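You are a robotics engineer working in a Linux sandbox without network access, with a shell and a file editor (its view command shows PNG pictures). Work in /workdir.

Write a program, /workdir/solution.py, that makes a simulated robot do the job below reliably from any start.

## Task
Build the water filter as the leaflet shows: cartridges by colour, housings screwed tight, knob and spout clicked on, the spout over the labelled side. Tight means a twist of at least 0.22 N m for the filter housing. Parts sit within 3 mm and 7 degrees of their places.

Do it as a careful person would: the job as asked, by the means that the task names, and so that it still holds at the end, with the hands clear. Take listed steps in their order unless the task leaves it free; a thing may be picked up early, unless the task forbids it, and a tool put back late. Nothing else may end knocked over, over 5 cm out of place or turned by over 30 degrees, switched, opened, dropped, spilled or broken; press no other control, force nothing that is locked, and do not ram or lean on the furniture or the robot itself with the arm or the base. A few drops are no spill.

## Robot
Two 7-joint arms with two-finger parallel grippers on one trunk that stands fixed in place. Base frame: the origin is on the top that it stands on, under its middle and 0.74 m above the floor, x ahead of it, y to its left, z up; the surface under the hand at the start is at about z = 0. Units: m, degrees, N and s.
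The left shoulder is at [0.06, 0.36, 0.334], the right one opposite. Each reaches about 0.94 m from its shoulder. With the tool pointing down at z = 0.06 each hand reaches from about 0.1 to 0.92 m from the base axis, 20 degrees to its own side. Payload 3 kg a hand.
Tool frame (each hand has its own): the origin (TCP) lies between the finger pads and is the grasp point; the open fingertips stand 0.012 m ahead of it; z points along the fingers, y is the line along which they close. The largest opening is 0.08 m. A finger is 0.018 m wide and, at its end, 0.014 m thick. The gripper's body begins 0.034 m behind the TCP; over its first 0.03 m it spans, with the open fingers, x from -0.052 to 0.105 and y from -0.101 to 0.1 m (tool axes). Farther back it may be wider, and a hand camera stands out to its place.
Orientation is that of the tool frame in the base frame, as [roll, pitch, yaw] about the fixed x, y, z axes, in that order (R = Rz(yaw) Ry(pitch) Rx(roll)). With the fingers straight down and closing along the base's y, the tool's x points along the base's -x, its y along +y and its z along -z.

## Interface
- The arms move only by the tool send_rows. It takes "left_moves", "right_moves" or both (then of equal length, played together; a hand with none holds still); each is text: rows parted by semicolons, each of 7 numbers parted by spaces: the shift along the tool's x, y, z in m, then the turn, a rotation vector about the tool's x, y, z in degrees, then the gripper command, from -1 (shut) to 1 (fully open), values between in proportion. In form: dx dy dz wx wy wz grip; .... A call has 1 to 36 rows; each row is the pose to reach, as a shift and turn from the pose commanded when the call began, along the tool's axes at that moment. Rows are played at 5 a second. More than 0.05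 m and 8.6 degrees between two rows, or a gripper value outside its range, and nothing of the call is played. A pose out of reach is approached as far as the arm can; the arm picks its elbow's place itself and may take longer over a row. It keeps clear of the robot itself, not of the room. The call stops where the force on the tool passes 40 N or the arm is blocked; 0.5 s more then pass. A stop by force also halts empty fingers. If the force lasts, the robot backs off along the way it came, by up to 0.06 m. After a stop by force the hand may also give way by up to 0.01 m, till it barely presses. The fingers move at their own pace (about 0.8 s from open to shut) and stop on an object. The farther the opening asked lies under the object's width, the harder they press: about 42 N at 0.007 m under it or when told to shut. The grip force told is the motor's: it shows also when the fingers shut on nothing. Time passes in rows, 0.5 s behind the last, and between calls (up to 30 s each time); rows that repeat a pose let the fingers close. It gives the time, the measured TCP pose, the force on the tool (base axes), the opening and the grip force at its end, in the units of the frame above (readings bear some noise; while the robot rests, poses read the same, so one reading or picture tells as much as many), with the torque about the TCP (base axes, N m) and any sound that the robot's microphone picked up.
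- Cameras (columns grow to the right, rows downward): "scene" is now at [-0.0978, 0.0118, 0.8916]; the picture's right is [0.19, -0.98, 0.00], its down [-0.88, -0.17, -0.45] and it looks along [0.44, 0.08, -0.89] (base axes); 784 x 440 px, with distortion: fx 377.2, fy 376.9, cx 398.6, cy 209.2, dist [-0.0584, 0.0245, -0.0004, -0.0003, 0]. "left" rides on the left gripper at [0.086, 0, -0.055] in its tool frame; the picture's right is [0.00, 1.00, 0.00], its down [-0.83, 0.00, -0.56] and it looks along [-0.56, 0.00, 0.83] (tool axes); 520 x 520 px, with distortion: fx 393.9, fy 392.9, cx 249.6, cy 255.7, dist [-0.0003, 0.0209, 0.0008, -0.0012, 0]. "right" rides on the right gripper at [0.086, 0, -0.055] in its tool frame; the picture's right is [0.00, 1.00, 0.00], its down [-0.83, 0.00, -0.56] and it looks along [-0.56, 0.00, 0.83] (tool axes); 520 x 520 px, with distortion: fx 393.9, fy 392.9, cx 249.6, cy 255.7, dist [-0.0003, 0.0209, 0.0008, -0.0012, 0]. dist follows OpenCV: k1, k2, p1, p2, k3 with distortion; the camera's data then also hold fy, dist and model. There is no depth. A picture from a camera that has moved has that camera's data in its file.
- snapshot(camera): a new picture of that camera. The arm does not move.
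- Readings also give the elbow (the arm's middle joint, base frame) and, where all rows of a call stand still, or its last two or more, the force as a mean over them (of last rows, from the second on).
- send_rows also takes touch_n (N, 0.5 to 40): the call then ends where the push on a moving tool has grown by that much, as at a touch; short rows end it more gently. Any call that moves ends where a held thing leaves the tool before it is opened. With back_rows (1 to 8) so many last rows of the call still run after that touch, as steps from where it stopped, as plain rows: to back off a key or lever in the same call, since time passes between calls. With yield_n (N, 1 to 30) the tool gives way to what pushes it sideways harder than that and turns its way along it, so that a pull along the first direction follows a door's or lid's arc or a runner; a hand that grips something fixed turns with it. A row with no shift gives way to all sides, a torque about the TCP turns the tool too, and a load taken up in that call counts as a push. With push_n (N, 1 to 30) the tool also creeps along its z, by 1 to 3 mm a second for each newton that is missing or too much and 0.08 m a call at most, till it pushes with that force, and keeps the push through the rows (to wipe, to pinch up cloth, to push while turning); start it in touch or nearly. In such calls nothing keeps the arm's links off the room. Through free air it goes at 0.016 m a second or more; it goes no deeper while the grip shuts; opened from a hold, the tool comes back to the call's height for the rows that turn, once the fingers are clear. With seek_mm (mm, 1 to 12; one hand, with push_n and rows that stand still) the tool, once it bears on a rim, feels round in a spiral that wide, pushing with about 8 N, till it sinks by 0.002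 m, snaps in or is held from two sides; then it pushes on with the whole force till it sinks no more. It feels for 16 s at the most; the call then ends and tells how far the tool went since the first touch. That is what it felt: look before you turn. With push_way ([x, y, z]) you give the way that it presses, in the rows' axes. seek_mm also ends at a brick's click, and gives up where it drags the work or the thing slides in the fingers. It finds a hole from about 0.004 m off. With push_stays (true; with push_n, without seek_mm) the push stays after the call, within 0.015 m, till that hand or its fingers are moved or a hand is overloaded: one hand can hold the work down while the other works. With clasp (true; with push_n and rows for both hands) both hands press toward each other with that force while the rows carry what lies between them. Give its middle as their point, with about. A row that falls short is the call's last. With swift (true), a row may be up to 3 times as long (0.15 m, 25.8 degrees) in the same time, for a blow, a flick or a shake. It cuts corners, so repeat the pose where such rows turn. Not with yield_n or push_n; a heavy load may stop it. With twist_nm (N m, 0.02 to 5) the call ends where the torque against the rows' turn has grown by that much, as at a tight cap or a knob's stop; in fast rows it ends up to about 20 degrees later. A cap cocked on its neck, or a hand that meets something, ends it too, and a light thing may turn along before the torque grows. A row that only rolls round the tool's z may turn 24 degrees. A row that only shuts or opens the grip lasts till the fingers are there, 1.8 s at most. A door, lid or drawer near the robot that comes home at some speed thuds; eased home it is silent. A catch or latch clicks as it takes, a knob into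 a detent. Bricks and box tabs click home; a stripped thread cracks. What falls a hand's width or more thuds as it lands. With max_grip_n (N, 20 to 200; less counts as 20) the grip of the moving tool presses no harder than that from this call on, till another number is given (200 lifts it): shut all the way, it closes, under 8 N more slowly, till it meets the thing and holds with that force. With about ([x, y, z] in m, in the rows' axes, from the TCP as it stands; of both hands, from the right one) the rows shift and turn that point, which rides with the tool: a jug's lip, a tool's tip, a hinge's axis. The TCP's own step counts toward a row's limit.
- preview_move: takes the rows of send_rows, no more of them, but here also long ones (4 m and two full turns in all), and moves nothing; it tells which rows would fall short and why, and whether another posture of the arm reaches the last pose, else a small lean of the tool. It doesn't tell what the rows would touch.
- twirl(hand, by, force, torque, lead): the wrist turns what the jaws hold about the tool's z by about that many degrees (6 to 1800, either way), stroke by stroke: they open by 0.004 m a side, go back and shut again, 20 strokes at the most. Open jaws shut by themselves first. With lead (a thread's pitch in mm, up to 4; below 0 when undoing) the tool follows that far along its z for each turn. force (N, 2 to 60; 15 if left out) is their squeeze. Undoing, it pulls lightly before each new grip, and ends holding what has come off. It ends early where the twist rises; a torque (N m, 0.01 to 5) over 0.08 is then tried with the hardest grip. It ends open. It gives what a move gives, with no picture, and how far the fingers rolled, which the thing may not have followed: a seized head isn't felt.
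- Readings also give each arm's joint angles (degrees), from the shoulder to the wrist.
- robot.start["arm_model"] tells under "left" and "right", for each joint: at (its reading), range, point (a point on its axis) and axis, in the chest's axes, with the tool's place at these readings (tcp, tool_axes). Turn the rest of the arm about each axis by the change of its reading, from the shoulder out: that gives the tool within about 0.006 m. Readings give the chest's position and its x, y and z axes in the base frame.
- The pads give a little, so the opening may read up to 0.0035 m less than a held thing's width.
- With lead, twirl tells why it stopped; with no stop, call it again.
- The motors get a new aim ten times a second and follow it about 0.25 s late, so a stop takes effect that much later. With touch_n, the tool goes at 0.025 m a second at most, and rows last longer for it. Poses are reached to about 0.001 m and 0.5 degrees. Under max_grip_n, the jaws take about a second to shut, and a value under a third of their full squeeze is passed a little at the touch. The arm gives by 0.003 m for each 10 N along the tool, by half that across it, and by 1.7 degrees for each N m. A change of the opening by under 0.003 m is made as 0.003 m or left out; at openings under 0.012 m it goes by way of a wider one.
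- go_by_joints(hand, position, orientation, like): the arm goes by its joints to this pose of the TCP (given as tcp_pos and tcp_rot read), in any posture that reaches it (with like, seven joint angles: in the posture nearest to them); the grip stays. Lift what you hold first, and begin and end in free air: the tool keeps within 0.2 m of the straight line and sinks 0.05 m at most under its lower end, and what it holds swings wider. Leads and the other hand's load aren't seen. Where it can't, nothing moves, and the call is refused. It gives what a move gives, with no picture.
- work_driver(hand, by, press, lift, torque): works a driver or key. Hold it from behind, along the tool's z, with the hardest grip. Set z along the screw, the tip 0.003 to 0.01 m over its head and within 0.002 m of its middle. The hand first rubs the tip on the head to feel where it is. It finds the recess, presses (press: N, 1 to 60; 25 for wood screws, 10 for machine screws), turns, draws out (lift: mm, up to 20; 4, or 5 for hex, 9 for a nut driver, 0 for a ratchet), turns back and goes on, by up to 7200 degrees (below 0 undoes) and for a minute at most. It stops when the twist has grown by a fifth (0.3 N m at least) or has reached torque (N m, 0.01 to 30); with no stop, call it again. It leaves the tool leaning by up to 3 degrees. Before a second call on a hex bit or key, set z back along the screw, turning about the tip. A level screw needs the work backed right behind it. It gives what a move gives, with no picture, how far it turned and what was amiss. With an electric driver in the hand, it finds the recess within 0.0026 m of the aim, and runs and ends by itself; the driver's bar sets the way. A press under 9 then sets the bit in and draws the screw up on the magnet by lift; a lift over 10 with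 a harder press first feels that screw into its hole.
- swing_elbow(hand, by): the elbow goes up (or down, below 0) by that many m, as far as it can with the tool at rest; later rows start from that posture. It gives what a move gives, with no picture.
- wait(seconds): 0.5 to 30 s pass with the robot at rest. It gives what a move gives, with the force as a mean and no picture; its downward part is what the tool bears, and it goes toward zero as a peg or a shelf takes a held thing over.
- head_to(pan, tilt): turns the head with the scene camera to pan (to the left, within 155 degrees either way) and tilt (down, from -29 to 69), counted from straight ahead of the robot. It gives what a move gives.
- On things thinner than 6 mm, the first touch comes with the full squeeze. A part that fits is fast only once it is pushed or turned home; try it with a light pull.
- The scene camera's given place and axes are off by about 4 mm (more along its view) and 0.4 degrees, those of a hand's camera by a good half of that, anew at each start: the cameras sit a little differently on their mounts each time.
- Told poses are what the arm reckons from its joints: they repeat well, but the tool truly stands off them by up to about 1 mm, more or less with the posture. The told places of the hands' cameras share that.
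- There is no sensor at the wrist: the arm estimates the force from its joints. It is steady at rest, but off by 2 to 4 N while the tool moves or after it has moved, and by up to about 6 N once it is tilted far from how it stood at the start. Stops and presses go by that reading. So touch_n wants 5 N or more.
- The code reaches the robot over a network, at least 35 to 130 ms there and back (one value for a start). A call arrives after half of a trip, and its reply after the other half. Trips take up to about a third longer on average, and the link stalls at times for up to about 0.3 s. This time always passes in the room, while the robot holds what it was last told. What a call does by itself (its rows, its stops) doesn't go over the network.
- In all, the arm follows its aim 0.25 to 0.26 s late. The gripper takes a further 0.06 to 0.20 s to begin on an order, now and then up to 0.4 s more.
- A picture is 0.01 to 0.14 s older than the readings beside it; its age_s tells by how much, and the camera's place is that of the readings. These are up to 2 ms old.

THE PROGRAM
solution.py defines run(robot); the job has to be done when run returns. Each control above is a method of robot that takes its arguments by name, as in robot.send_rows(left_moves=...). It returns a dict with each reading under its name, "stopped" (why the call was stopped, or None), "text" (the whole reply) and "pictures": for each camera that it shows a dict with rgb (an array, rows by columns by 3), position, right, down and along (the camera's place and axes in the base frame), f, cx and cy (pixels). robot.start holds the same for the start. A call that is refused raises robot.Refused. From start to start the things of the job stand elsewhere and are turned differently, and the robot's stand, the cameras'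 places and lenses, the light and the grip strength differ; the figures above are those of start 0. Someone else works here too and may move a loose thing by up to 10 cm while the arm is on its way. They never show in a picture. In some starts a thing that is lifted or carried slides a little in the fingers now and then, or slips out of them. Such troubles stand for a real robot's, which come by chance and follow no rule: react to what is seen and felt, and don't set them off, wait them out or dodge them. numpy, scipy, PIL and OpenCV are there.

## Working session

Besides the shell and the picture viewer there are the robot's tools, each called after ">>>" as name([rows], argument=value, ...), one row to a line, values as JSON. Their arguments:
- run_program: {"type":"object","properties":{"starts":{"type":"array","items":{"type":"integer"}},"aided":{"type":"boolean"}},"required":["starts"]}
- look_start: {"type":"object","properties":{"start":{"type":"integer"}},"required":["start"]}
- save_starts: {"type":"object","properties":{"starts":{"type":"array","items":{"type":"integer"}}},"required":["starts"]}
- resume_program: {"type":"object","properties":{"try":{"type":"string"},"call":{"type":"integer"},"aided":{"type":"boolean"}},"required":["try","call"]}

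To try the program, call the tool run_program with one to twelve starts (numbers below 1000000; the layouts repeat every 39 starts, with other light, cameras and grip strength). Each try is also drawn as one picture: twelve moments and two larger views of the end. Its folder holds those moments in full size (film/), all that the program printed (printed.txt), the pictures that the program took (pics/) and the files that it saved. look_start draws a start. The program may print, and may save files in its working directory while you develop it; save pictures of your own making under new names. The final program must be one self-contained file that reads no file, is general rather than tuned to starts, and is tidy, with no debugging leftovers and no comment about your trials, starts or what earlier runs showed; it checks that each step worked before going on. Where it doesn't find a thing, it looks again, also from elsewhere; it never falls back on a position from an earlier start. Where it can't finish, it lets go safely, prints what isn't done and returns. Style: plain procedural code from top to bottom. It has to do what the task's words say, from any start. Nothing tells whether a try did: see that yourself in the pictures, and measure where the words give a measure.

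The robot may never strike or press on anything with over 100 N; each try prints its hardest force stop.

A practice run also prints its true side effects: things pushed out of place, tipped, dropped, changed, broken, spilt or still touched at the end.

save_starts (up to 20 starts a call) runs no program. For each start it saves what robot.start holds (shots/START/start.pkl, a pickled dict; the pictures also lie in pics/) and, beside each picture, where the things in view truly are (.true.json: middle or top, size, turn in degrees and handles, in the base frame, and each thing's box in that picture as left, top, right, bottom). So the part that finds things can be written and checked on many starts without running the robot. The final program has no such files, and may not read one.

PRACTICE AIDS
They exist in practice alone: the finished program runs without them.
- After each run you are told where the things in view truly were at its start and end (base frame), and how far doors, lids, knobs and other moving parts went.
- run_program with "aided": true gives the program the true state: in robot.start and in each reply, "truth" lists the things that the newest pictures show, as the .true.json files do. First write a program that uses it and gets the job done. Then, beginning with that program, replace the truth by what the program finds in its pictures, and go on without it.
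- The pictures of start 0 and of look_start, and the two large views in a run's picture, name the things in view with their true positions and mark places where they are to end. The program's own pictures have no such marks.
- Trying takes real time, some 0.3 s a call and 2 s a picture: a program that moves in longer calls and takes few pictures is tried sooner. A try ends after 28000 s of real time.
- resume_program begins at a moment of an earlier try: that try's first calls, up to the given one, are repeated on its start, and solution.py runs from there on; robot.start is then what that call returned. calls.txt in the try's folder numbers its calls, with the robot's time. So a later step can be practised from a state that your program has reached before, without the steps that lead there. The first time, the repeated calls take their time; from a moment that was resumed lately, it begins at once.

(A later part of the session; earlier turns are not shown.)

>>> run_program(starts=[40,41,42,44,46,47,48,49,51,52,53,54], aided=true)

```text
start 40: the program ran to its end; ended at 135 s after 71 calls; force stops 0; side effects: none; picture: runs/022_start40/film.png
truly, at the start (base frame, m): filter base middle [0.259, 0.166, 0.032], turned 60.0 degrees; sealing ring middle [0.479, 0.281, 0.023], turned -96.0 degrees; sediment cartridge middle [0.262, 0.5, 0.056], turned -56.0 degrees; sealing ring middle [0.469, 0.194, 0.023], turned -96.0 degrees; carbon cartridge middle [0.383, 0.573, 0.056], turned -84.0 degrees; sealing ring middle [0.46, 0.108, 0.023], turned -96.0 degrees; mineral cartridge middle [0.285, 0.42, 0.056], turned 175.0 degrees; filter housing middle [0.195, -0.162, 0.028], turned 27.0 degrees; filter housing middle [0.325, -0.353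, 0.028], turned 88.0 degrees; filter housing middle [0.454, -0.152, 0.028], turned 96.0 degrees; valve knob middle [0.408, 0.452, 0.01], turned 0.0 degrees; filter spout middle [0.459, 0.009, 0.095], turned -6.0 degrees; filter leaflet middle [0.658, 0.163, 0.133], turned -94.0 degrees; ribbed parts board middle [0.467, 0.171, 0.016], turned -96.0 degrees
truly, at the end (base frame, m): filter base middle [0.26, 0.167, 0.032], turned 60.0 degrees; sealing ring middle [0.192, 0.051, 0.04], turned -69.0 degrees; sediment cartridge middle [0.262, 0.5, 0.056], turned -56.0 degrees; sealing ring middle [0.469, 0.194, 0.023], turned -96.0 degrees; carbon cartridge middle [0.383, 0.573, 0.056], turned -84.0 degrees; sealing ring middle [0.46, 0.108, 0.023], turned -96.0 degrees; mineral cartridge middle [0.285, 0.42, 0.056], turned 175.0 degrees; filter housing middle [0.195, -0.162, 0.028], turned 27.0 degrees; filter housing middle [0.325, -0.353, 0.028], turned 88.0 degrees; filter housing middle [0.454, -0.152, 0.028], turned 96.0 degrees; valve knob middle [0.408, 0.452, 0.01], turned 0.0 degrees; filter spout middle [0.459, 0.009, 0.095], turned -6.0 degrees; milk pan middle [0.44, -0.66, 0.189], turned -170.0 degrees
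Trouble: the ring 1 does not lie in its seat
Trouble: no hand can take the part
Trouble: no hand can take the part
Traceback (most recent call last):
  File "solution.py", line 1559, in run
    try: _run(Spy(robot))
         ~~~~^^^^^^^^^^^^
  File "solution.py", line 1487, in run
    persist(install, ['ring 1', 'ring 2', 'ring 3'], shift(x, 0, 0.037))
    ~~~~~~~^^^^^^^^^^^^^^^^^^^^^^^^^^^^^^^^^^^^^^^^^^^^^^^^^^^^^^^^^^^^^
  File "solution.py", line 1467, in persist
    raise Trouble('it keeps failing')
<run_path>.Trouble: it keeps failing

calls 71 time 123.5 cpu 49

start 41: the program ran to its end; ended at 183 s after 105 calls; force stops 0; side effects: none; picture: runs/022_start41/film.png
truly, at the start (base frame, m): filter base middle [0.277, -0.278, 0.032], turned 88.0 degrees; sealing ring middle [0.379, 0.209, 0.023], turned -86.0 degrees; sediment cartridge middle [0.26, 0.275, 0.056], turned 2.0 degrees; sealing ring middle [0.385, 0.122, 0.023], turned -86.0 degrees; carbon cartridge middle [0.275, 0.476, 0.056], turned 22.0 degrees; sealing ring middle [0.391, 0.036, 0.023], turned -86.0 degrees; mineral cartridge middle [0.427, 0.331, 0.056], turned -6.0 degrees; filter housing middle [0.408, -0.207, 0.065], turned -23.0 degrees; filter housing middle [0.41, -0.371, 0.028], turned -83.0 degrees; filter housing middle [0.562, -0.274, 0.028], turned -139.0 degrees; valve knob middle [0.491, 0.264, 0.01], turned -127.0 degrees; filter spout middle [0.408, -0.061, 0.095], turned 4.0 degrees; filter leaflet middle [0.664, 0.087, 0.133], turned -87.0 degrees; ribbed parts board middle [0.387, 0.099, 0.016], turned -86.0 degrees; milk pan middle [0.44, -0.76, 0.189], turned -170.0 degrees; rice canister middle [0.69, -0.74, 0.208], turned -90.0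 degrees
truly, at the end (base frame, m): filter base middle [0.277, -0.278, 0.032], turned 88.0 degrees; sealing ring middle [0.379, 0.209, 0.023], turned -86.0 degrees; sediment cartridge middle [0.26, 0.275, 0.056], turned 2.0 degrees; sealing ring middle [0.275, -0.327, 0.04], turned 165.0 degrees; carbon cartridge middle [0.275, 0.476, 0.056], turned 22.0 degrees; sealing ring middle [0.271, -0.414, 0.04], turned -177.0 degrees; mineral cartridge middle [0.427, 0.331, 0.056], turned -6.0 degrees; filter housing middle [0.408, -0.207, 0.065], turned -23.0 degrees; filter housing middle [0.41, -0.371, 0.028], turned -83.0 degrees; filter housing middle [0.562, -0.274, 0.028], turned -139.0 degrees; valve knob middle [0.491, 0.264, 0.01], turned -127.0 degrees; filter spout middle [0.408, -0.061, 0.095], turned 4.0 degrees
Trouble: the ring 2 does not lie in its seat
Trouble: no hand can take the part
Trouble: no hand can take the part
Traceback (most recent call last):
  File "solution.py", line 1559, in run
    try: _run(Spy(robot))
         ~~~~^^^^^^^^^^^^
  File "solution.py", line 1487, in run
    persist(install, ['ring 1', 'ring 2', 'ring 3'], shift(x, 0, 0.037))
    ~~~~~~~^^^^^^^^^^^^^^^^^^^^^^^^^^^^^^^^^^^^^^^^^^^^^^^^^^^^^^^^^^^^^
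  File "solution.py", line 1467, in persist
    raise Trouble('it keeps failing')
<run_path>.Trouble: it keeps failing

calls 105 time 174.3 cpu 46

start 42: the program ran to its end; ended at 202 s after 123 calls; force stops 0; side effects: none; picture: runs/022_start42/film.png
truly, at the start (base frame, m): filter base middle [0.237, 0.048, 0.032], turned -68.0 degrees; sealing ring middle [0.469, 0.202, 0.023], turned -88.0 degrees; sediment cartridge middle [0.209, 0.295, 0.056], turned 176.0 degrees; sealing ring middle [0.473, 0.115, 0.023], turned -88.0 degrees; carbon cartridge middle [0.338, 0.438, 0.056], turned -149.0 degrees; sealing ring middle [0.476, 0.028, 0.023], turned -88.0 degrees; mineral cartridge middle [0.397, 0.327, 0.056], turned -157.0 degrees; filter housing middle [0.245, -0.288, 0.028], turned 99.0 degrees; filter housing middle [0.424, -0.365, 0.028], turned -123.0 degrees; filter housing middle [0.506, -0.221, 0.028], turned -23.0 degrees; valve knob middle [0.443, 0.394, 0.01], turned 73.0 degrees; filter spout middle [0.49, -0.069, 0.095], turned 2.0 degrees; filter leaflet middle [0.664, 0.079, 0.133], turned -90.0 degrees; ribbed parts board middle [0.474, 0.092, 0.016], turned -88.0 degrees
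truly, at the end (base frame, m): filter base middle [0.237, 0.049, 0.032], turned -67.0 degrees; sealing ring middle [0.251, 0.018, 0.04], turned -139.0 degrees; sediment cartridge middle [0.209, 0.295, 0.056], turned 176.0 degrees; sealing ring middle [0.217, 0.095, 0.04], turned -11.0 degrees; carbon cartridge middle [0.338, 0.438, 0.056], turned -149.0 degrees; sealing ring middle [0.185, 0.173, 0.04], turned -92.0 degrees; mineral cartridge middle [0.397, 0.327, 0.056], turned -157.0 degrees; filter housing middle [0.245, -0.288, 0.028], turned 99.0 degrees; filter housing middle [0.424, -0.365, 0.028], turned -123.0 degrees; filter housing middle [0.506, -0.221, 0.028], turned -23.0 degrees; valve knob middle [0.443, 0.394, 0.01], turned 73.0 degrees; filter spout middle [0.49, -0.069, 0.095], turned 2.0 degrees
Trouble: the ring 3 does not lie in its seat
Trouble: no hand can take the part
Trouble: no hand can take the part
Traceback (most recent call last):
  File "solution.py", line 1559, in run
    try: _run(Spy(robot))
         ~~~~^^^^^^^^^^^^
  File "solution.py", line 1487, in run
    persist(install, ['ring 1', 'ring 2', 'ring 3'], shift(x, 0, 0.037))
    ~~~~~~~^^^^^^^^^^^^^^^^^^^^^^^^^^^^^^^^^^^^^^^^^^^^^^^^^^^^^^^^^^^^^
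  File "solution.py", line 1467, in persist
    raise Trouble('it keeps failing')
<run_path>.Trouble: it keeps failing

calls 123 time 196.3 cpu 40

start 44: the program ran to its end; ended at 722 s after 441 calls; force stops 0; side effects: none; picture: runs/022_start44/film.png
truly, at the start (base frame, m): filter base middle [0.172, -0.047, 0.032], turned -83.0 degrees; sealing ring middle [0.36, 0.095, 0.023], turned -90.0 degrees; sediment cartridge middle [0.174, 0.265, 0.056], turned -122.0 degrees; sealing ring middle [0.36, 0.008, 0.023], turned -90.0 degrees; carbon cartridge middle [0.402, 0.325, 0.056], turned -77.0 degrees; sealing ring middle [0.36, -0.079, 0.023], turned -90.0 degrees; mineral cartridge middle [0.333, 0.203, 0.056], turned -37.0 degrees; filter housing middle [0.282, -0.27, 0.028], turned 59.0 degrees; filter housing middle [0.214, -0.424, 0.028], turned -158.0 degrees; filter housing middle [0.378, -0.353, 0.028], turned -105.0 degrees; valve knob middle [0.424, 0.169, 0.01], turned 136.0 degrees; filter spout middle [0.37, -0.177, 0.095], turned 0.0 degrees; filter leaflet middle [0.568, -0.047, 0.133], turned -90.0 degrees; ribbed parts board middle [0.36, -0.015, 0.016], turned -90.0 degrees
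truly, at the end (base frame, m): filter base middle [0.171, -0.046, 0.032], turned -83.0 degrees; sediment cartridge middle [0.155, 0.089, 0.093], turned 20.0 degrees; carbon cartridge middle [0.165, 0.004, 0.093], turned -84.0 degrees; sealing ring middle [0.176, -0.08, 0.04], turned -50.0 degrees; mineral cartridge middle [0.176, -0.081, 0.093], turned -31.0 degrees; filter housing middle [0.165, 0.004, 0.107], turned 30.0 degrees; filter housing middle [0.214, -0.424, 0.028], turned -158.0 degrees; filter housing middle [0.155, 0.088, 0.107], turned -74.0 degrees; filter spout middle [0.37, -0.177, 0.095], turned 0.0 degrees; milk pan middle [0.34, -0.81, 0.189], turned -170.0 degrees
Trouble: the beige cartridge is not where it was
Trouble: the housing 2 left the fingers
Trouble: the hand fell short of its goal
Trouble: the hand met something on its way
Trouble: the hand fell short of its goal
Traceback (most recent call last):
  File "solution.py", line 1559, in run
    try: _run(Spy(robot))
         ~~~~^^^^^^^^^^^^
  File "solution.py", line 1491, in run
    persist(screw, persist(install, ['housing 1', 'housing 2', 'housing 3'], shift(x, 0, 0.042)))
                   ~~~~~~~^^^^^^^^^^^^^^^^^^^^^^^^^^^^^^^^^^^^^^^^^^^^^^^^^^^^^^^^^^^^^^^^^^^^^^
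  File "solution.py", line 1467, in persist
    raise Trouble('it keeps failing')
<run_path>.Trouble: it keeps failing

calls 441 time 722.4 cpu 74

start 46: the program ran to its end; ended at 160 s after 95 calls; force stops 0; side effects: none; picture: runs/022_start46/film.png
truly, at the start (base frame, m): filter base middle [0.208, 0.05, 0.032], turned -102.0 degrees; sealing ring middle [0.371, 0.185, 0.023], turned -94.0 degrees; sediment cartridge middle [0.251, 0.381, 0.056], turned -48.0 degrees; sealing ring middle [0.365, 0.098, 0.023], turned -94.0 degrees; carbon cartridge middle [0.335, 0.323, 0.056], turned -98.0 degrees; sealing ring middle [0.358, 0.012, 0.023], turned -94.0 degrees; mineral cartridge middle [0.227, 0.29, 0.056], turned -83.0 degrees; filter housing middle [0.205, -0.266, 0.028], turned -107.0 degrees; filter housing middle [0.31, -0.31, 0.028], turned 90.0 degrees; filter housing middle [0.552, -0.24, 0.028], turned -53.0 degrees; valve knob middle [0.399, 0.296, 0.01], turned -176.0 degrees; filter spout middle [0.36, -0.087, 0.095], turned -4.0 degrees; filter leaflet middle [0.574, 0.148, 0.133], turned -77.0 degrees
truly, at the end (base frame, m): filter base middle [0.207, 0.05, 0.032], turned -102.0 degrees; sealing ring middle [0.235, 0.183, 0.04], turned -76.0 degrees; sediment cartridge middle [0.251, 0.381, 0.056], turned -48.0 degrees; sealing ring middle [0.217, 0.099, 0.04], turned -76.0 degrees; carbon cartridge middle [0.335, 0.323, 0.056], turned -98.0 degrees; sealing ring middle [0.358, 0.011, 0.023], turned -94.0 degrees; mineral cartridge middle [0.227, 0.29, 0.056], turned -83.0 degrees; filter housing middle [0.205, -0.266, 0.028], turned -107.0 degrees; filter housing middle [0.31, -0.31, 0.028],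 turned 90.0 degrees; filter housing middle [0.552, -0.24, 0.028], turned -53.0 degrees; valve knob middle [0.399, 0.296, 0.01], turned -176.0 degrees; filter spout middle [0.361, -0.087, 0.095], turned -4.0 degrees
Trouble: the ring 2 does not lie in its seat
Trouble: no hand can take the part
Trouble: no hand can take the part
Traceback (most recent call last):
  File "solution.py", line 1559, in run
    try: _run(Spy(robot))
         ~~~~^^^^^^^^^^^^
  File "solution.py", line 1487, in run
    persist(install, ['ring 1', 'ring 2', 'ring 3'], shift(x, 0, 0.037))
    ~~~~~~~^^^^^^^^^^^^^^^^^^^^^^^^^^^^^^^^^^^^^^^^^^^^^^^^^^^^^^^^^^^^^
  File "solution.py", line 1467, in persist
    raise Trouble('it keeps failing')
<run_path>.Trouble: it keeps failing

calls 95 time 151.0 cpu 47

start 47: the program ran to its end; ended at 803 s after 484 calls; force stops 0; side effects: none; picture: runs/022_start47/film.png
truly, at the start (base frame, m): filter base middle [0.251, 0.091, 0.032], turned 49.0 degrees; sealing ring middle [0.481, 0.206, 0.023], turned -92.0 degrees; sediment cartridge middle [0.362, 0.308, 0.056], turned 48.0 degrees; sealing ring middle [0.478, 0.119, 0.023], turned -92.0 degrees; carbon cartridge middle [0.474, 0.51, 0.056], turned 154.0 degrees; sealing ring middle [0.474, 0.032, 0.023], turned -92.0 degrees; mineral cartridge middle [0.255, 0.35, 0.056], turned -122.0 degrees; filter housing middle [0.356, -0.208, 0.028], turned -106.0 degrees; filter housing middle [0.122, -0.178, 0.028], turned -29.0 degrees; filter housing middle [0.494, -0.194, 0.028], turned -172.0 degrees; valve knob middle [0.433, 0.334, 0.01], turned -6.0 degrees; filter spout middle [0.481, -0.066, 0.095], turned -2.0 degrees; filter leaflet middle [0.661, 0.078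, 0.133], turned -89.0 degrees; ribbed parts board middle [0.477, 0.096, 0.016], turned -92.0 degrees
truly, at the end (base frame, m): filter base middle [0.249, 0.091, 0.032], turned 50.0 degrees; sealing ring middle [0.162, -0.012, 0.04], turned 153.0 degrees; sediment cartridge middle [0.161, -0.012, 0.093], turned 67.0 degrees; carbon cartridge middle [0.216, 0.052, 0.093], turned 85.0 degrees; sealing ring middle [0.216, 0.052, 0.04], turned -85.0 degrees; mineral cartridge middle [0.272, 0.118, 0.093], turned -88.0 degrees; filter housing middle [0.272, 0.117, 0.107], turned -124.0 degrees; filter housing middle [0.162, -0.012, 0.107], turned -146.0 degrees; filter housing middle [0.217, 0.053, 0.107], turned -107.0 degrees; valve knob middle [0.348, 0.206, 0.055], turned -60.0 degrees; filter spout middle [0.343, 0.149, 0.124], turned 50.0 degrees; lid middle [0.69, -0.69, 0.283], turned -90.0 degrees
calls 484 time 802.8 cpu 64

start 48: the program ran to its end; ended at 271 s after 176 calls; force stops 0; side effects: none; picture: runs/022_start48/film.png
truly, at the start (base frame, m): filter base middle [0.228, 0.069, 0.032], turned 119.0 degrees; sealing ring middle [0.446, 0.213, 0.023], turned -90.0 degrees; sediment cartridge middle [0.369, 0.341, 0.056], turned -161.0 degrees; sealing ring middle [0.447, 0.126, 0.023], turned -90.0 degrees; carbon cartridge middle [0.398, 0.518, 0.056], turned 6.0 degrees; sealing ring middle [0.447, 0.039, 0.023], turned -90.0 degrees; mineral cartridge middle [0.3, 0.342, 0.056], turned 158.0 degrees; filter housing middle [0.265, -0.179, 0.028], turned 38.0 degrees; filter housing middle [0.265, -0.297, 0.028], turned 77.0 degrees; filter housing middle [0.474, -0.268, 0.028], turned 67.0 degrees; valve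 knob middle [0.475, 0.294, 0.01], turned 148.0 degrees; filter spout middle [0.457, -0.059, 0.095], turned 0.0 degrees; filter leaflet middle [0.645, 0.066, 0.133], turned -86.0 degrees; ribbed parts board middle [0.447, 0.103, 0.016], turned -90.0 degrees
truly, at the end (base frame, m): filter base middle [0.227, 0.069, 0.032], turned 119.0 degrees; sealing ring middle [0.293, -0.049, 0.04], turned -164.0 degrees; sediment cartridge middle [0.293, -0.05, 0.093], turned 123.0 degrees; sealing ring middle [0.252, 0.026, 0.04], turned -87.0 degrees; carbon cartridge middle [0.252, 0.024, 0.093], turned -56.0 degrees; sealing ring middle [0.211, 0.099, 0.04], turned -75.0 degrees; mineral cartridge middle [0.316, 0.272, 0.023], turned -166.0 degrees; filter housing middle [0.265, -0.179, 0.028], turned 38.0 degrees; filter housing middle [0.265, -0.297, 0.028], turned 77.0 degrees; filter housing middle [0.474, -0.268, 0.028], turned 67.0 degrees; valve knob middle [0.475, 0.294, 0.01], turned 148.0 degrees; filter spout middle [0.457, -0.059, 0.095], turned 0.0 degrees; ribbed parts board middle [0.447, 0.103, 0.016], turned -90.0 degrees
Trouble: the arm was stopped on its way
Trouble: it found no way there; nothing moved
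Trouble: it found no way there; nothing moved
Traceback (most recent call last):
  File "solution.py", line 1559, in run
    try: _run(Spy(robot))
         ~~~~^^^^^^^^^^^^
  File "solution.py", line 1489, in run
    persist(install, [f'{colour} cartridge'], shift(x, 0, 0.037))
    ~~~~~~~^^^^^^^^^^^^^^^^^^^^^^^^^^^^^^^^^^^^^^^^^^^^^^^^^^^^^^
  File "solution.py", line 1467, in persist
    raise Trouble('it keeps failing')
<run_path>.Trouble: it keeps failing

calls 176 time 270.9 cpu 37

start 49: the program ran to its end; ended at 837 s after 516 calls; force stops 0; side effects: none; picture: runs/022_start49/film.png
truly, at the start (base frame, m): filter base middle [0.322, -0.083, 0.032], turned -91.0 degrees; sealing ring middle [0.46, 0.045, 0.023], turned -90.0 degrees; sediment cartridge middle [0.475, 0.163, 0.056], turned 162.0 degrees; sealing ring middle [0.46, -0.042, 0.023], turned -90.0 degrees; carbon cartridge middle [0.507, 0.233, 0.056], turned 102.0 degrees; sealing ring middle [0.46, -0.129, 0.023], turned -90.0 degrees; mineral cartridge middle [0.308, 0.164, 0.056], turned -161.0 degrees; filter housing middle [0.365, -0.328, 0.028], turned 134.0 degrees; filter housing middle [0.422, -0.468, 0.028], turned 39.0 degrees; filter housing middle [0.492, -0.326, 0.028], turned 148.0 degrees; valve knob middle [0.371, 0.13, 0.01], turned -81.0 degrees; filter spout middle [0.47, -0.227, 0.095], turned 0.0 degrees; filter leaflet middle [0.664, -0.085, 0.133], turned -90.0 degrees; ribbed parts board middle [0.46, -0.065, 0.016], turned -90.0 degrees
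truly, at the end (base frame, m): filter base middle [0.32, -0.083, 0.032], turned -91.0 degrees; sealing ring middle [0.318, -0.118, 0.04], turned -92.0 degrees; sediment cartridge middle [0.322, 0.052, 0.093], turned 146.0 degrees; sealing ring middle [0.32, -0.033, 0.039], turned -64.0 degrees; carbon cartridge middle [0.321, -0.034, 0.093], turned 102.0 degrees; sealing ring middle [0.323, 0.052, 0.04], turned -111.0 degrees; mineral cartridge middle [0.32, -0.117, 0.093], turned 153.0 degrees; filter housing middle [0.322, 0.052, 0.107], turned 127.0 degrees; filter housing middle [0.321, -0.033, 0.107], turned -72.0 degrees; filter housing middle [0.32, -0.118, 0.107], turned -75.0 degrees; valve knob middle [0.318, -0.235, 0.055], turned -143.0 degrees; filter spout middle [0.285, -0.186, 0.124], turned -92.0 degrees
calls 516 time 837.3 cpu 61

start 51: the program ran to its end; ended at 585 s after 359 calls; force stops 0; side effects: wf housing1 is still touched; picture: runs/022_start51/film.png
truly, at the start (base frame, m): filter base middle [0.285, -0.037, 0.032], turned -90.0 degrees; sealing ring middle [0.411, 0.068, 0.023], turned -88.0 degrees; sediment cartridge middle [0.22, 0.259, 0.056], turned -175.0 degrees; sealing ring middle [0.414, -0.019, 0.023], turned -88.0 degrees; carbon cartridge middle [0.378, 0.304, 0.056], turned 134.0 degrees; sealing ring middle [0.417, -0.106, 0.023], turned -88.0 degrees; mineral cartridge middle [0.169, 0.184, 0.056], turned 100.0 degrees; filter housing middle [0.352, -0.338, 0.028], turned 177.0 degrees; filter housing middle [0.293, -0.487, 0.028], turned 154.0 degrees; filter housing middle [0.569, -0.336, 0.028], turned 60.0 degrees; valve knob middle [0.329, 0.214, 0.01], turned -84.0 degrees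; filter spout middle [0.431, -0.203, 0.095], turned 2.0 degrees; filter leaflet middle [0.625, 0.079, 0.133], turned -81.0 degrees; ribbed parts board middle [0.415, -0.042, 0.016], turned -88.0 degrees
truly, at the end (base frame, m): filter base middle [0.282, -0.038, 0.032], turned -89.0 degrees; sealing ring middle [0.283, -0.073, 0.04], turned -58.0 degrees; sediment cartridge middle [0.28, 0.098, 0.093], turned 171.0 degrees; sealing ring middle [0.282, 0.013, 0.04], turned -70.0 degrees; carbon cartridge middle [0.281, 0.012, 0.093], turned 76.0 degrees; sealing ring middle [0.281, 0.098, 0.04], turned -87.0 degrees; mineral cartridge middle [0.283, -0.072, 0.093], turned 85.0 degrees; filter housing middle [0.281, 0.012, 0.107], turned 38.0 degrees; filter housing middle [0.292, -0.488, 0.135], turned 105.0 degrees; filter housing middle [0.28, 0.097, 0.107], turned 5.0 degrees; valve knob middle [0.329, 0.214, 0.01], turned -84.0 degrees; filter spout middle [0.431, -0.203, 0.095], turned 2.0 degrees; milk pan middle [0.44, -0.81, 0.189], turned -170.0 degrees
Trouble: it found no way there; nothing moved
Trouble: it found no way there; nothing moved
Trouble: it found no way there; nothing moved
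Traceback (most recent call last):
  File "solution.py", line 1559, in run
    try: _run(Spy(robot))
         ~~~~^^^^^^^^^^^^
  File "solution.py", line 1491, in run
    persist(screw, persist(install, ['housing 1', 'housing 2', 'housing 3'], shift(x, 0, 0.042)))
                   ~~~~~~~^^^^^^^^^^^^^^^^^^^^^^^^^^^^^^^^^^^^^^^^^^^^^^^^^^^^^^^^^^^^^^^^^^^^^^
  File "solution.py", line 1467, in persist
    raise Trouble('it keeps failing')
<run_path>.Trouble: it keeps failing

calls 359 time 584.7 cpu 57

start 52: the program ran to its end; ended at 290 s after 144 calls; force stops 0; side effects: none; picture: runs/022_start52/film.png
truly, at the start (base frame, m): filter base middle [0.193, 0.046, 0.032], turned -106.0 degrees; sealing ring middle [0.428, 0.187, 0.023], turned -87.0 degrees; sediment cartridge middle [0.3, 0.308, 0.056], turned 86.0 degrees; sealing ring middle [0.432, 0.1, 0.023], turned -87.0 degrees; carbon cartridge middle [0.273, 0.458, 0.056], turned 1.0 degrees; sealing ring middle [0.436, 0.013, 0.023], turned -87.0 degrees; mineral cartridge middle [0.344, 0.195, 0.056], turned -32.0 degrees; filter housing middle [0.184, -0.229, 0.028], turned 140.0 degrees; filter housing middle [0.293, -0.255, 0.028], turned 80.0 degrees; filter housing middle [0.42, -0.242, 0.028], turned -41.0 degrees; valve knob middle [0.538, 0.23, 0.01], turned 76.0 degrees; filter spout middle [0.451, -0.084, 0.095], turned 3.0 degrees; filter leaflet middle [0.615, -0.046, 0.133], turned -90.0 degrees; ribbed parts board middle [0.433, 0.077, 0.016], turned -87.0 degrees
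truly, at the end (base frame, m): filter base middle [0.193, 0.047, 0.032], turned -106.0 degrees; sealing ring middle [0.23, 0.176, 0.047], turned -100.0 degrees; sediment cartridge middle [0.3, 0.308, 0.056], turned 86.0 degrees; sealing ring middle [0.206, 0.095, 0.04], turned 1.0 degrees; carbon cartridge middle [0.273, 0.458, 0.056], turned 1.0 degrees; sealing ring middle [0.173, 0.001, 0.051], turned 178.0 degrees; mineral cartridge middle [0.344, 0.195, 0.056], turned -32.0 degrees; filter housing middle [0.184, -0.229, 0.028], turned 140.0 degrees; filter housing middle [0.293, -0.255, 0.028], turned 80.0 degrees; filter housing middle [0.42, -0.242, 0.028], turned -41.0 degrees; valve knob middle [0.538, 0.23, 0.01], turned 76.0 degrees; filter spout middle [0.451, -0.084, 0.095], turned 3.0 degrees; milk pan middle [0.39, -0.76, 0.189], turned -170.0 degrees; lid middle [0.64, -0.74, 0.283], turned -90.0 degrees; rice canister middle [0.64, -0.74, 0.208], turned -90.0 degrees
Trouble: the ring 3 left the fingers
Trouble: no hand can take the part
Trouble: no hand can take the part
Traceback (most recent call last):
  File "solution.py", line 1559, in run
    try: _run(Spy(robot))
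         ~~~~^^^^^^^^^^^^
  File "solution.py", line 1487, in run
    persist(install, ['ring 1', 'ring 2', 'ring 3'], shift(x, 0, 0.037))
    ~~~~~~~^^^^^^^^^^^^^^^^^^^^^^^^^^^^^^^^^^^^^^^^^^^^^^^^^^^^^^^^^^^^^
  File "solution.py", line 1467, in persist
    raise Trouble('it keeps failing')
<run_path>.Trouble: it keeps failing

calls 144 time 290.0 cpu 92

start 53: the program ran to its end; ended at 170 s after 96 calls; force stops 0; side effects: none; picture: runs/022_start53/film.png
truly, at the start (base frame, m): filter base middle [0.246, 0.11, 0.032], turned -46.0 degrees; sealing ring middle [0.491, 0.197, 0.023], turned -91.0 degrees; sediment cartridge middle [0.304, 0.4, 0.056], turned 152.0 degrees; sealing ring middle [0.49, 0.11, 0.023], turned -91.0 degrees; carbon cartridge middle [0.473, 0.444, 0.056], turned -135.0 degrees; sealing ring middle [0.489, 0.023, 0.023], turned -91.0 degrees; mineral cartridge middle [0.23, 0.335, 0.056], turned -47.0 degrees; filter housing middle [0.375, -0.182, 0.028], turned -119.0 degrees; filter housing middle [0.28, -0.349, 0.028], turned 14.0 degrees; filter housing middle [0.519, -0.264, 0.028], turned 70.0 degrees; valve knob middle [0.381, 0.312, 0.01], turned 159.0 degrees; filter spout middle [0.498, -0.075, 0.095], turned -1.0 degrees; filter leaflet middle [0.664, 0.081, 0.133], turned -93.0 degrees; ribbed parts board middle [0.49, 0.087, 0.016], turned -91.0 degrees
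truly, at the end (base frame, m): filter base middle [0.245, 0.11, 0.032], turned -46.0 degrees; sealing ring middle [0.152, 0.206, 0.04], turned 61.0 degrees; sediment cartridge middle [0.304, 0.4, 0.056], turned 152.0 degrees; sealing ring middle [0.49, 0.11, 0.023], turned -88.0 degrees; carbon cartridge middle [0.473, 0.444, 0.056], turned -135.0 degrees; sealing ring middle [0.489, 0.024, 0.023], turned -89.0 degrees; mineral cartridge middle [0.23, 0.335, 0.056], turned -47.0 degrees; filter housing middle [0.375, -0.182, 0.028], turned -119.0 degrees; filter housing middle [0.28, -0.349, 0.028], turned 14.0 degrees; filter housing middle [0.519, -0.264, 0.028], turned 70.0 degrees; valve knob middle [0.381, 0.312, 0.01], turned 159.0 degrees; filter spout middle [0.498, -0.075, 0.095], turned -1.0 degrees
Trouble: the ring 2 left the fingers
Trouble: the ring 3 left the fingers
Trouble: no hand can take the part
Traceback (most recent call last):
  File "solution.py", line 1559, in run
    try: _run(Spy(robot))
         ~~~~^^^^^^^^^^^^
  File "solution.py", line 1487, in run
    persist(install, ['ring 1', 'ring 2', 'ring 3'], shift(x, 0, 0.037))
    ~~~~~~~^^^^^^^^^^^^^^^^^^^^^^^^^^^^^^^^^^^^^^^^^^^^^^^^^^^^^^^^^^^^^
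  File "solution.py", line 1467, in persist
    raise Trouble('it keeps failing')
<run_path>.Trouble: it keeps failing

calls 96 time 169.4 cpu 37

start 54: the program ran to its end; ended at 181 s after 109 calls; force stops 0; side effects: none; picture: runs/022_start54/film.png
truly, at the start (base frame, m): filter base middle [0.298, 0.135, 0.032], turned -104.0 degrees; sealing ring middle [0.463, 0.265, 0.023], turned -87.0 degrees; sediment cartridge middle [0.266, 0.423, 0.056], turned -42.0 degrees; sealing ring middle [0.468, 0.178, 0.023], turned -87.0 degrees; carbon cartridge middle [0.251, 0.528, 0.056], turned -105.0 degrees; sealing ring middle [0.473, 0.091, 0.023], turned -87.0 degrees; mineral cartridge middle [0.396, 0.432, 0.056], turned -87.0 degrees; filter housing middle [0.295, -0.111, 0.028], turned -29.0 degrees; filter housing middle [0.204, -0.226, 0.028], turned 34.0 degrees; filter housing middle [0.406, -0.243, 0.028], turned 30.0 degrees; valve knob middle [0.478, 0.438, 0.01], turned 33.0 degrees; filter spout middle [0.488, -0.006, 0.095], turned 3.0 degrees; filter leaflet middle [0.645, 0.191, 0.133], turned -91.0 degrees; ribbed parts board middle [0.469, 0.155, 0.016], turned -87.0 degrees
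truly, at the end (base frame, m): filter base middle [0.298, 0.135, 0.032], turned -104.0 degrees; sealing ring middle [0.331, 0.266, 0.04], turned 18.0 degrees; sediment cartridge middle [0.266, 0.423, 0.056], turned -42.0 degrees; sealing ring middle [0.311, 0.183, 0.04], turned -10.0 degrees; carbon cartridge middle [0.251, 0.528, 0.056], turned -105.0 degrees; sealing ring middle [0.471, 0.092, 0.023], turned -88.0 degrees; mineral cartridge middle [0.396, 0.432, 0.056], turned -87.0 degrees; filter housing middle [0.295, -0.111, 0.028], turned -29.0 degrees; filter housing middle [0.204, -0.226, 0.028], turned 34.0 degrees; filter housing middle [0.406, -0.243, 0.028], turned 30.0 degrees; valve knob middle [0.478, 0.438, 0.01], turned 33.0 degrees; filter spout middle [0.488, -0.006, 0.095], turned 3.0 degrees; milk pan middle [0.44, -0.66, 0.189], turned -170.0 degrees
Trouble: the ring 2 left the fingers
Trouble: no hand can take the part
Trouble: no hand can take the part
Trouble: no hand can take the part
Traceback (most recent call last):
  File "solution.py", line 1559, in run
    try: _run(Spy(robot))
         ~~~~^^^^^^^^^^^^
  File "solution.py", line 1487, in run
    persist(install, ['ring 1', 'ring 2', 'ring 3'], shift(x, 0, 0.037))
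    ~~~~~~~^^^^^^^^^^^^^^^^^^^^^^^^^^^^^^^^^^^^^^^^^^^^^^^^^^^^^^^^^^^^^
  File "solution.py", line 1467, in persist
    raise Trouble('it keeps failing')
<run_path>.Trouble: it keeps failing

calls 109 time 175.7 cpu 42
```

```bash
cd /workdir; L(){ sed 's/  */ /g; s/tilt 0.0.0//' runs/022_start$1/log.txt; }; for s in 40 41 42 44 46 47 48 49 51 52 53 54; do echo "$s: $(L $s | grep ' seat \|fitted ring' | sed 's/.*fitted ring . true offset/|/; s/.* seat ring ./s/; s/yaw [-0-9./]*//' | tr '\n' ' ')"; done; for s in 52 53 54; do echo; L $s | grep -B7 -A1 "PRINT.*left the" | cut -c1-170; done
```

```text
40: | [-0.1 0.7 0.5] tilt 0  s 0.59 err[1.9 -3.5 4.0]  tilt 16.6/0 s 0.00 err[0.4 -2.4 -0.5]   
41: | [-1.5 -0.2 9.5] tilt 21  s 0.95 err[0.5 -0.1 -0.4]  tilt 19.9/21 s 0.96 err[0.3 0.1 -0.7]  tilt 20.0/20 s 0.97 err[0.6 0.2 -0.8]  tilt 0.2/0 | [0.3 0.9 0.5] tilt 0  s 0.00 err[0.1 -1.7 -0.5]   
42: | [-1.6 -0.2 7.5] tilt 15  s 0.44 err[0.2 -2.2 -9.6]  tilt 5.7/15 s 0.96 err[1.8 -0.6 0.9]  tilt 0.7/0 | [-0.9 -0.2 0.5] tilt 0  s 0.98 err[-1.5 -0.4 1.5]  tilt 0.9/0 | [0.7 1.4 0.5] tilt 0  s 0.00 err[-1.8 -1.8 -0.5]   
44: | [0.5 -1.0 0.5] tilt 0  s 0.98 err[-1.3 0.6 -0.2]  tilt 0.8/0 | [1.2 0.4 6.5] tilt 14  s 0.94 err[-0.4 0.3 -0.2]  tilt 13.1/14 s 0.98 err[0.8 0.9 0.5]  tilt 0.5/0 | [-0.2 -0.3 7.5] tilt 14  s 0.97 err[0.0 1.3 0.4]  tilt 13.4/14 s 0.97 err[1.2 1.0 0.9]  tilt 0.9/0 
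46: | [1.0 0.7 0.5] tilt 0  s 0.98 err[0.4 -1.5 0.0]  tilt 0.4/0 | [0.0 0.0 0.5] tilt 0  s 0.32 err[1.5 1.9 1.6]  tilt 9.1/0 
47: | [0.3 -0.1 0.5] tilt 0  s 0.97 err[0.2 0.5 0.3]  tilt 1.0/0 | [-0.6 -0.9 0.5] tilt 0  s 0.97 err[-1.0 0.3 0.8]  tilt 0.8/0 | [0.3 0.4 8.5] tilt 16  s 0.95 err[-0.6 -1.4 -0.6]  tilt 15.1/16 s 0.62 err[1.3 -2.6 -10.9]  tilt 8.3/14 s 0.99 err[0.8 -1.1 0.6]  tilt 0.9/0 
48: | [-0.3 0.2 5.5] tilt 12  s 0.95 err[0.2 0.2 0.6]  tilt 11.2/12 s 0.97 err[0.9 0.5 0.4]  tilt 0.9/0 | [-0.3 0.7 0.5] tilt 0  s 0.97 err[0.6 0.5 0.1]  tilt 0.9/0 | [0.6 -0.8 0.5] tilt 0  s 0.98 err[-0.2 0.1 -0.2]  tilt 0.3/0 
49: | [0.6 0.0 0.5] tilt 0  s 0.98 err[0.0 -0.9 0.6]  tilt 1.2/0 | [0.2 0.0 7.5] tilt 14  s 0.52 err[0.2 -0.2 -7.8]  tilt 11.6/14 s 0.40 err[1.4 0.4 -6.8]  tilt 7.5/13 s 0.72 err[-0.1 0.4 -4.4]  tilt 11.6/13 s 0.98 err[-0.5 -0.5 0.8]  tilt 0.6/0 | [-1.5 -1.0 0.5] tilt 0  s 0.95 err[-0.5 -0.3 0.8]  tilt 1.0/0 
51: | [0.1 0.0 0.5] tilt 0  s 0.99 err[0.1 -0.5 1.0]  tilt 1.0/0 | [0.7 1.0 0.5] tilt 0  s 0.98 err[-0.1 -1.0 1.0]  tilt 0.5/0 | [0.4 -0.0 0.5] tilt 0  s 0.98 err[-0.1 -0.6 1.0]  tilt 0.3/0 
52: | [1.8 -0.0 8.5] tilt 18  s 0.96 err[-0.1 -0.1 -0.5]  tilt 16.9/18 s 0.52 err[1.5 -1.5 -3.6]  tilt 4.4/16 | [-0.6 -0.1 0.5] tilt 0  s 0.96 err[-0.8 -1.3 0.1]  tilt 0.9/0 
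53: | [0.1 -1.8 0.5] tilt 0  s 0.99 err[-1.0 -0.3 0.7]  tilt 1.4/0 
54: | [-0.0 -0.9 0.5] tilt 0  s 0.97 err[3.0 -0.9 1.1]  tilt 1.4/0 | [0.7 -0.5 0.5] tilt 0  s 0.97 err[1.9 -1.2 1.1]  tilt 0.9/0 

99 t167 fit ring 3 | 0.93 err[-1.0 0.1 -0.5] yaw -1.1/-87.0 
101 t171 down [0.4 -0.6 3.2] z 0.0362 F [1.6, 0.5, 1.0] M [0.0, 0.07, 0.38] gap 0.015 0.1
103 t173 grip left ring 3 z 0.0330 F [2.2, 0.1, 0.9] M [0.06, 0.12, 0.27] gap 0.0053 21.5
104 t176 SITE left ring 3 cost 0.24 lean 0 [0.1838 0.0108 0.037 ] [ 70. -26. 3. 162. 2. 44. -65.] 0.0 0.0
106 t178 hold ring 3 0.95 0.95 err[-0.8 0.1 -0.8] yaw 44.1/-115.0 tilt 1.0/1 change [ 0.1 -0.4 1.3 -0.4 0.7 0. ]
106 t178 fit base | 0.80 err[-0.9 -0.2 -32.0] yaw -105.7/-106.0 
108 t179 >> send_rows ['stopped in row 9 (left hand): the held thing left the tool; the commanded pose is now the measured one']
108 t181 PRINT Trouble: the ring 3 left the fingers
115 t190 fit base | 0.59 err[-1.9 -0.7 -32.0] yaw -106.8/-106.0 

58 t111 seat ring 1 0.99 err[-1.0 -0.3 0.7] yaw -46.4/61.0 tilt 1.4/0
59 t113 SITE right ring 2 cost 0.72 lean 0 [0.4866 0.0199 0.02 ] [ 44. 10. 0. 122. -0. 48. -194.] 0.0 0.0
62 t120 fit ring 2 | 0.94 err[-0.1 0.6 -0.5] yaw -1.6/-91.0 
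65 t123 fit ring 2 | 0.92 err[0.6 1.2 -0.5] yaw -1.6/-91.0 
67 t127 down [-0.1 0.2 3.2] z 0.0362 F [-0.5, -1.1, 2.6] M [0.29, -0.12, 0.01] gap 0.0152 0.1
69 t129 grip right ring 2 z 0.0324 F [-1.0, -1.6, 2.1] M [0.47, 0.06, 0.13] gap 0.0048 19.0
70 t129 >> send_rows ['stopped in row 4 (right hand): the held thing left the tool; the commanded pose is now the measured one']
70 t130 PRINT Trouble: the ring 2 left the fingers
77 t141 fit base | 0.82 err[-3.0 -2.0 -32.0] yaw -46.5/-46.0 
--
77 t141 survey []
78 t146 SITE right ring 3 cost 0.94 lean 0 [0.4874 0.1066 0.02 ] [ 48. 17. -1. 113. 0. 51. 78.] 0.0 0.0
81 t151 fit ring 3 | 0.95 err[-0.5 1.1 -0.5] yaw -1.6/-91.0 
84 t154 fit ring 3 | 0.95 err[-1.1 1.5 -0.5] yaw -1.6/-91.0 
86 t158 down [-0.3 -0.1 3.0] z 0.0360 F [0.1, -0.9, 3.1] M [0.31, -0.07, 0.06] gap 0.014 0.0
88 t161 grip right ring 3 z 0.0329 F [-1.2, -1.0, 1.9] M [0.24, -0.07, 0.03] gap 0.0048 19.2
89 t161 >> send_rows ['stopped in row 4 (right hand): the held thing left the tool; the commanded pose is now the measured one']
89 t162 PRINT Trouble: the ring 3 left the fingers
96 t169 fit base | 0.84 err[-3.1 -1.8 -32.0] yaw -46.5/-46.0 

57 t110 seat ring 1 0.97 err[3.0 -0.9 1.1] yaw -104.1/18.0 tilt 1.4/0
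58 t112 SITE left ring 2 cost 0.64 lean 0 [0.4727 0.0938 0.02 ] [ 32. -5. 2. 142. 0. 44. -71.] 0.0 0.0
61 t117 fit ring 2 | 0.86 err[1.4 -0.6 -0.5] yaw -0.0/-87.0 
64 t120 fit ring 2 | 0.90 err[0.3 -0.3 -0.5] yaw -0.0/-87.0 
66 t124 down [0.2 0.7 3.2] z 0.0362 F [-1.1, 0.3, 2.3] M [0.1, 0.07, 0.38] gap 0.0152 0.1
68 t127 grip left ring 2 z 0.0331 F [-3.7, 0.3, 2.1] M [-0.03, -0.35, 0.28] gap 0.0053 16.9
69 t127 >> send_rows ['stopped in row 7 (left hand): the held thing left the tool; the commanded pose is now the measured one']
69 t129 PRINT Trouble: the ring 2 left the fingers
76 t136 fit base | 0.72 err[1.5 1.6 -32.0] yaw -104.4/-104.0 
```

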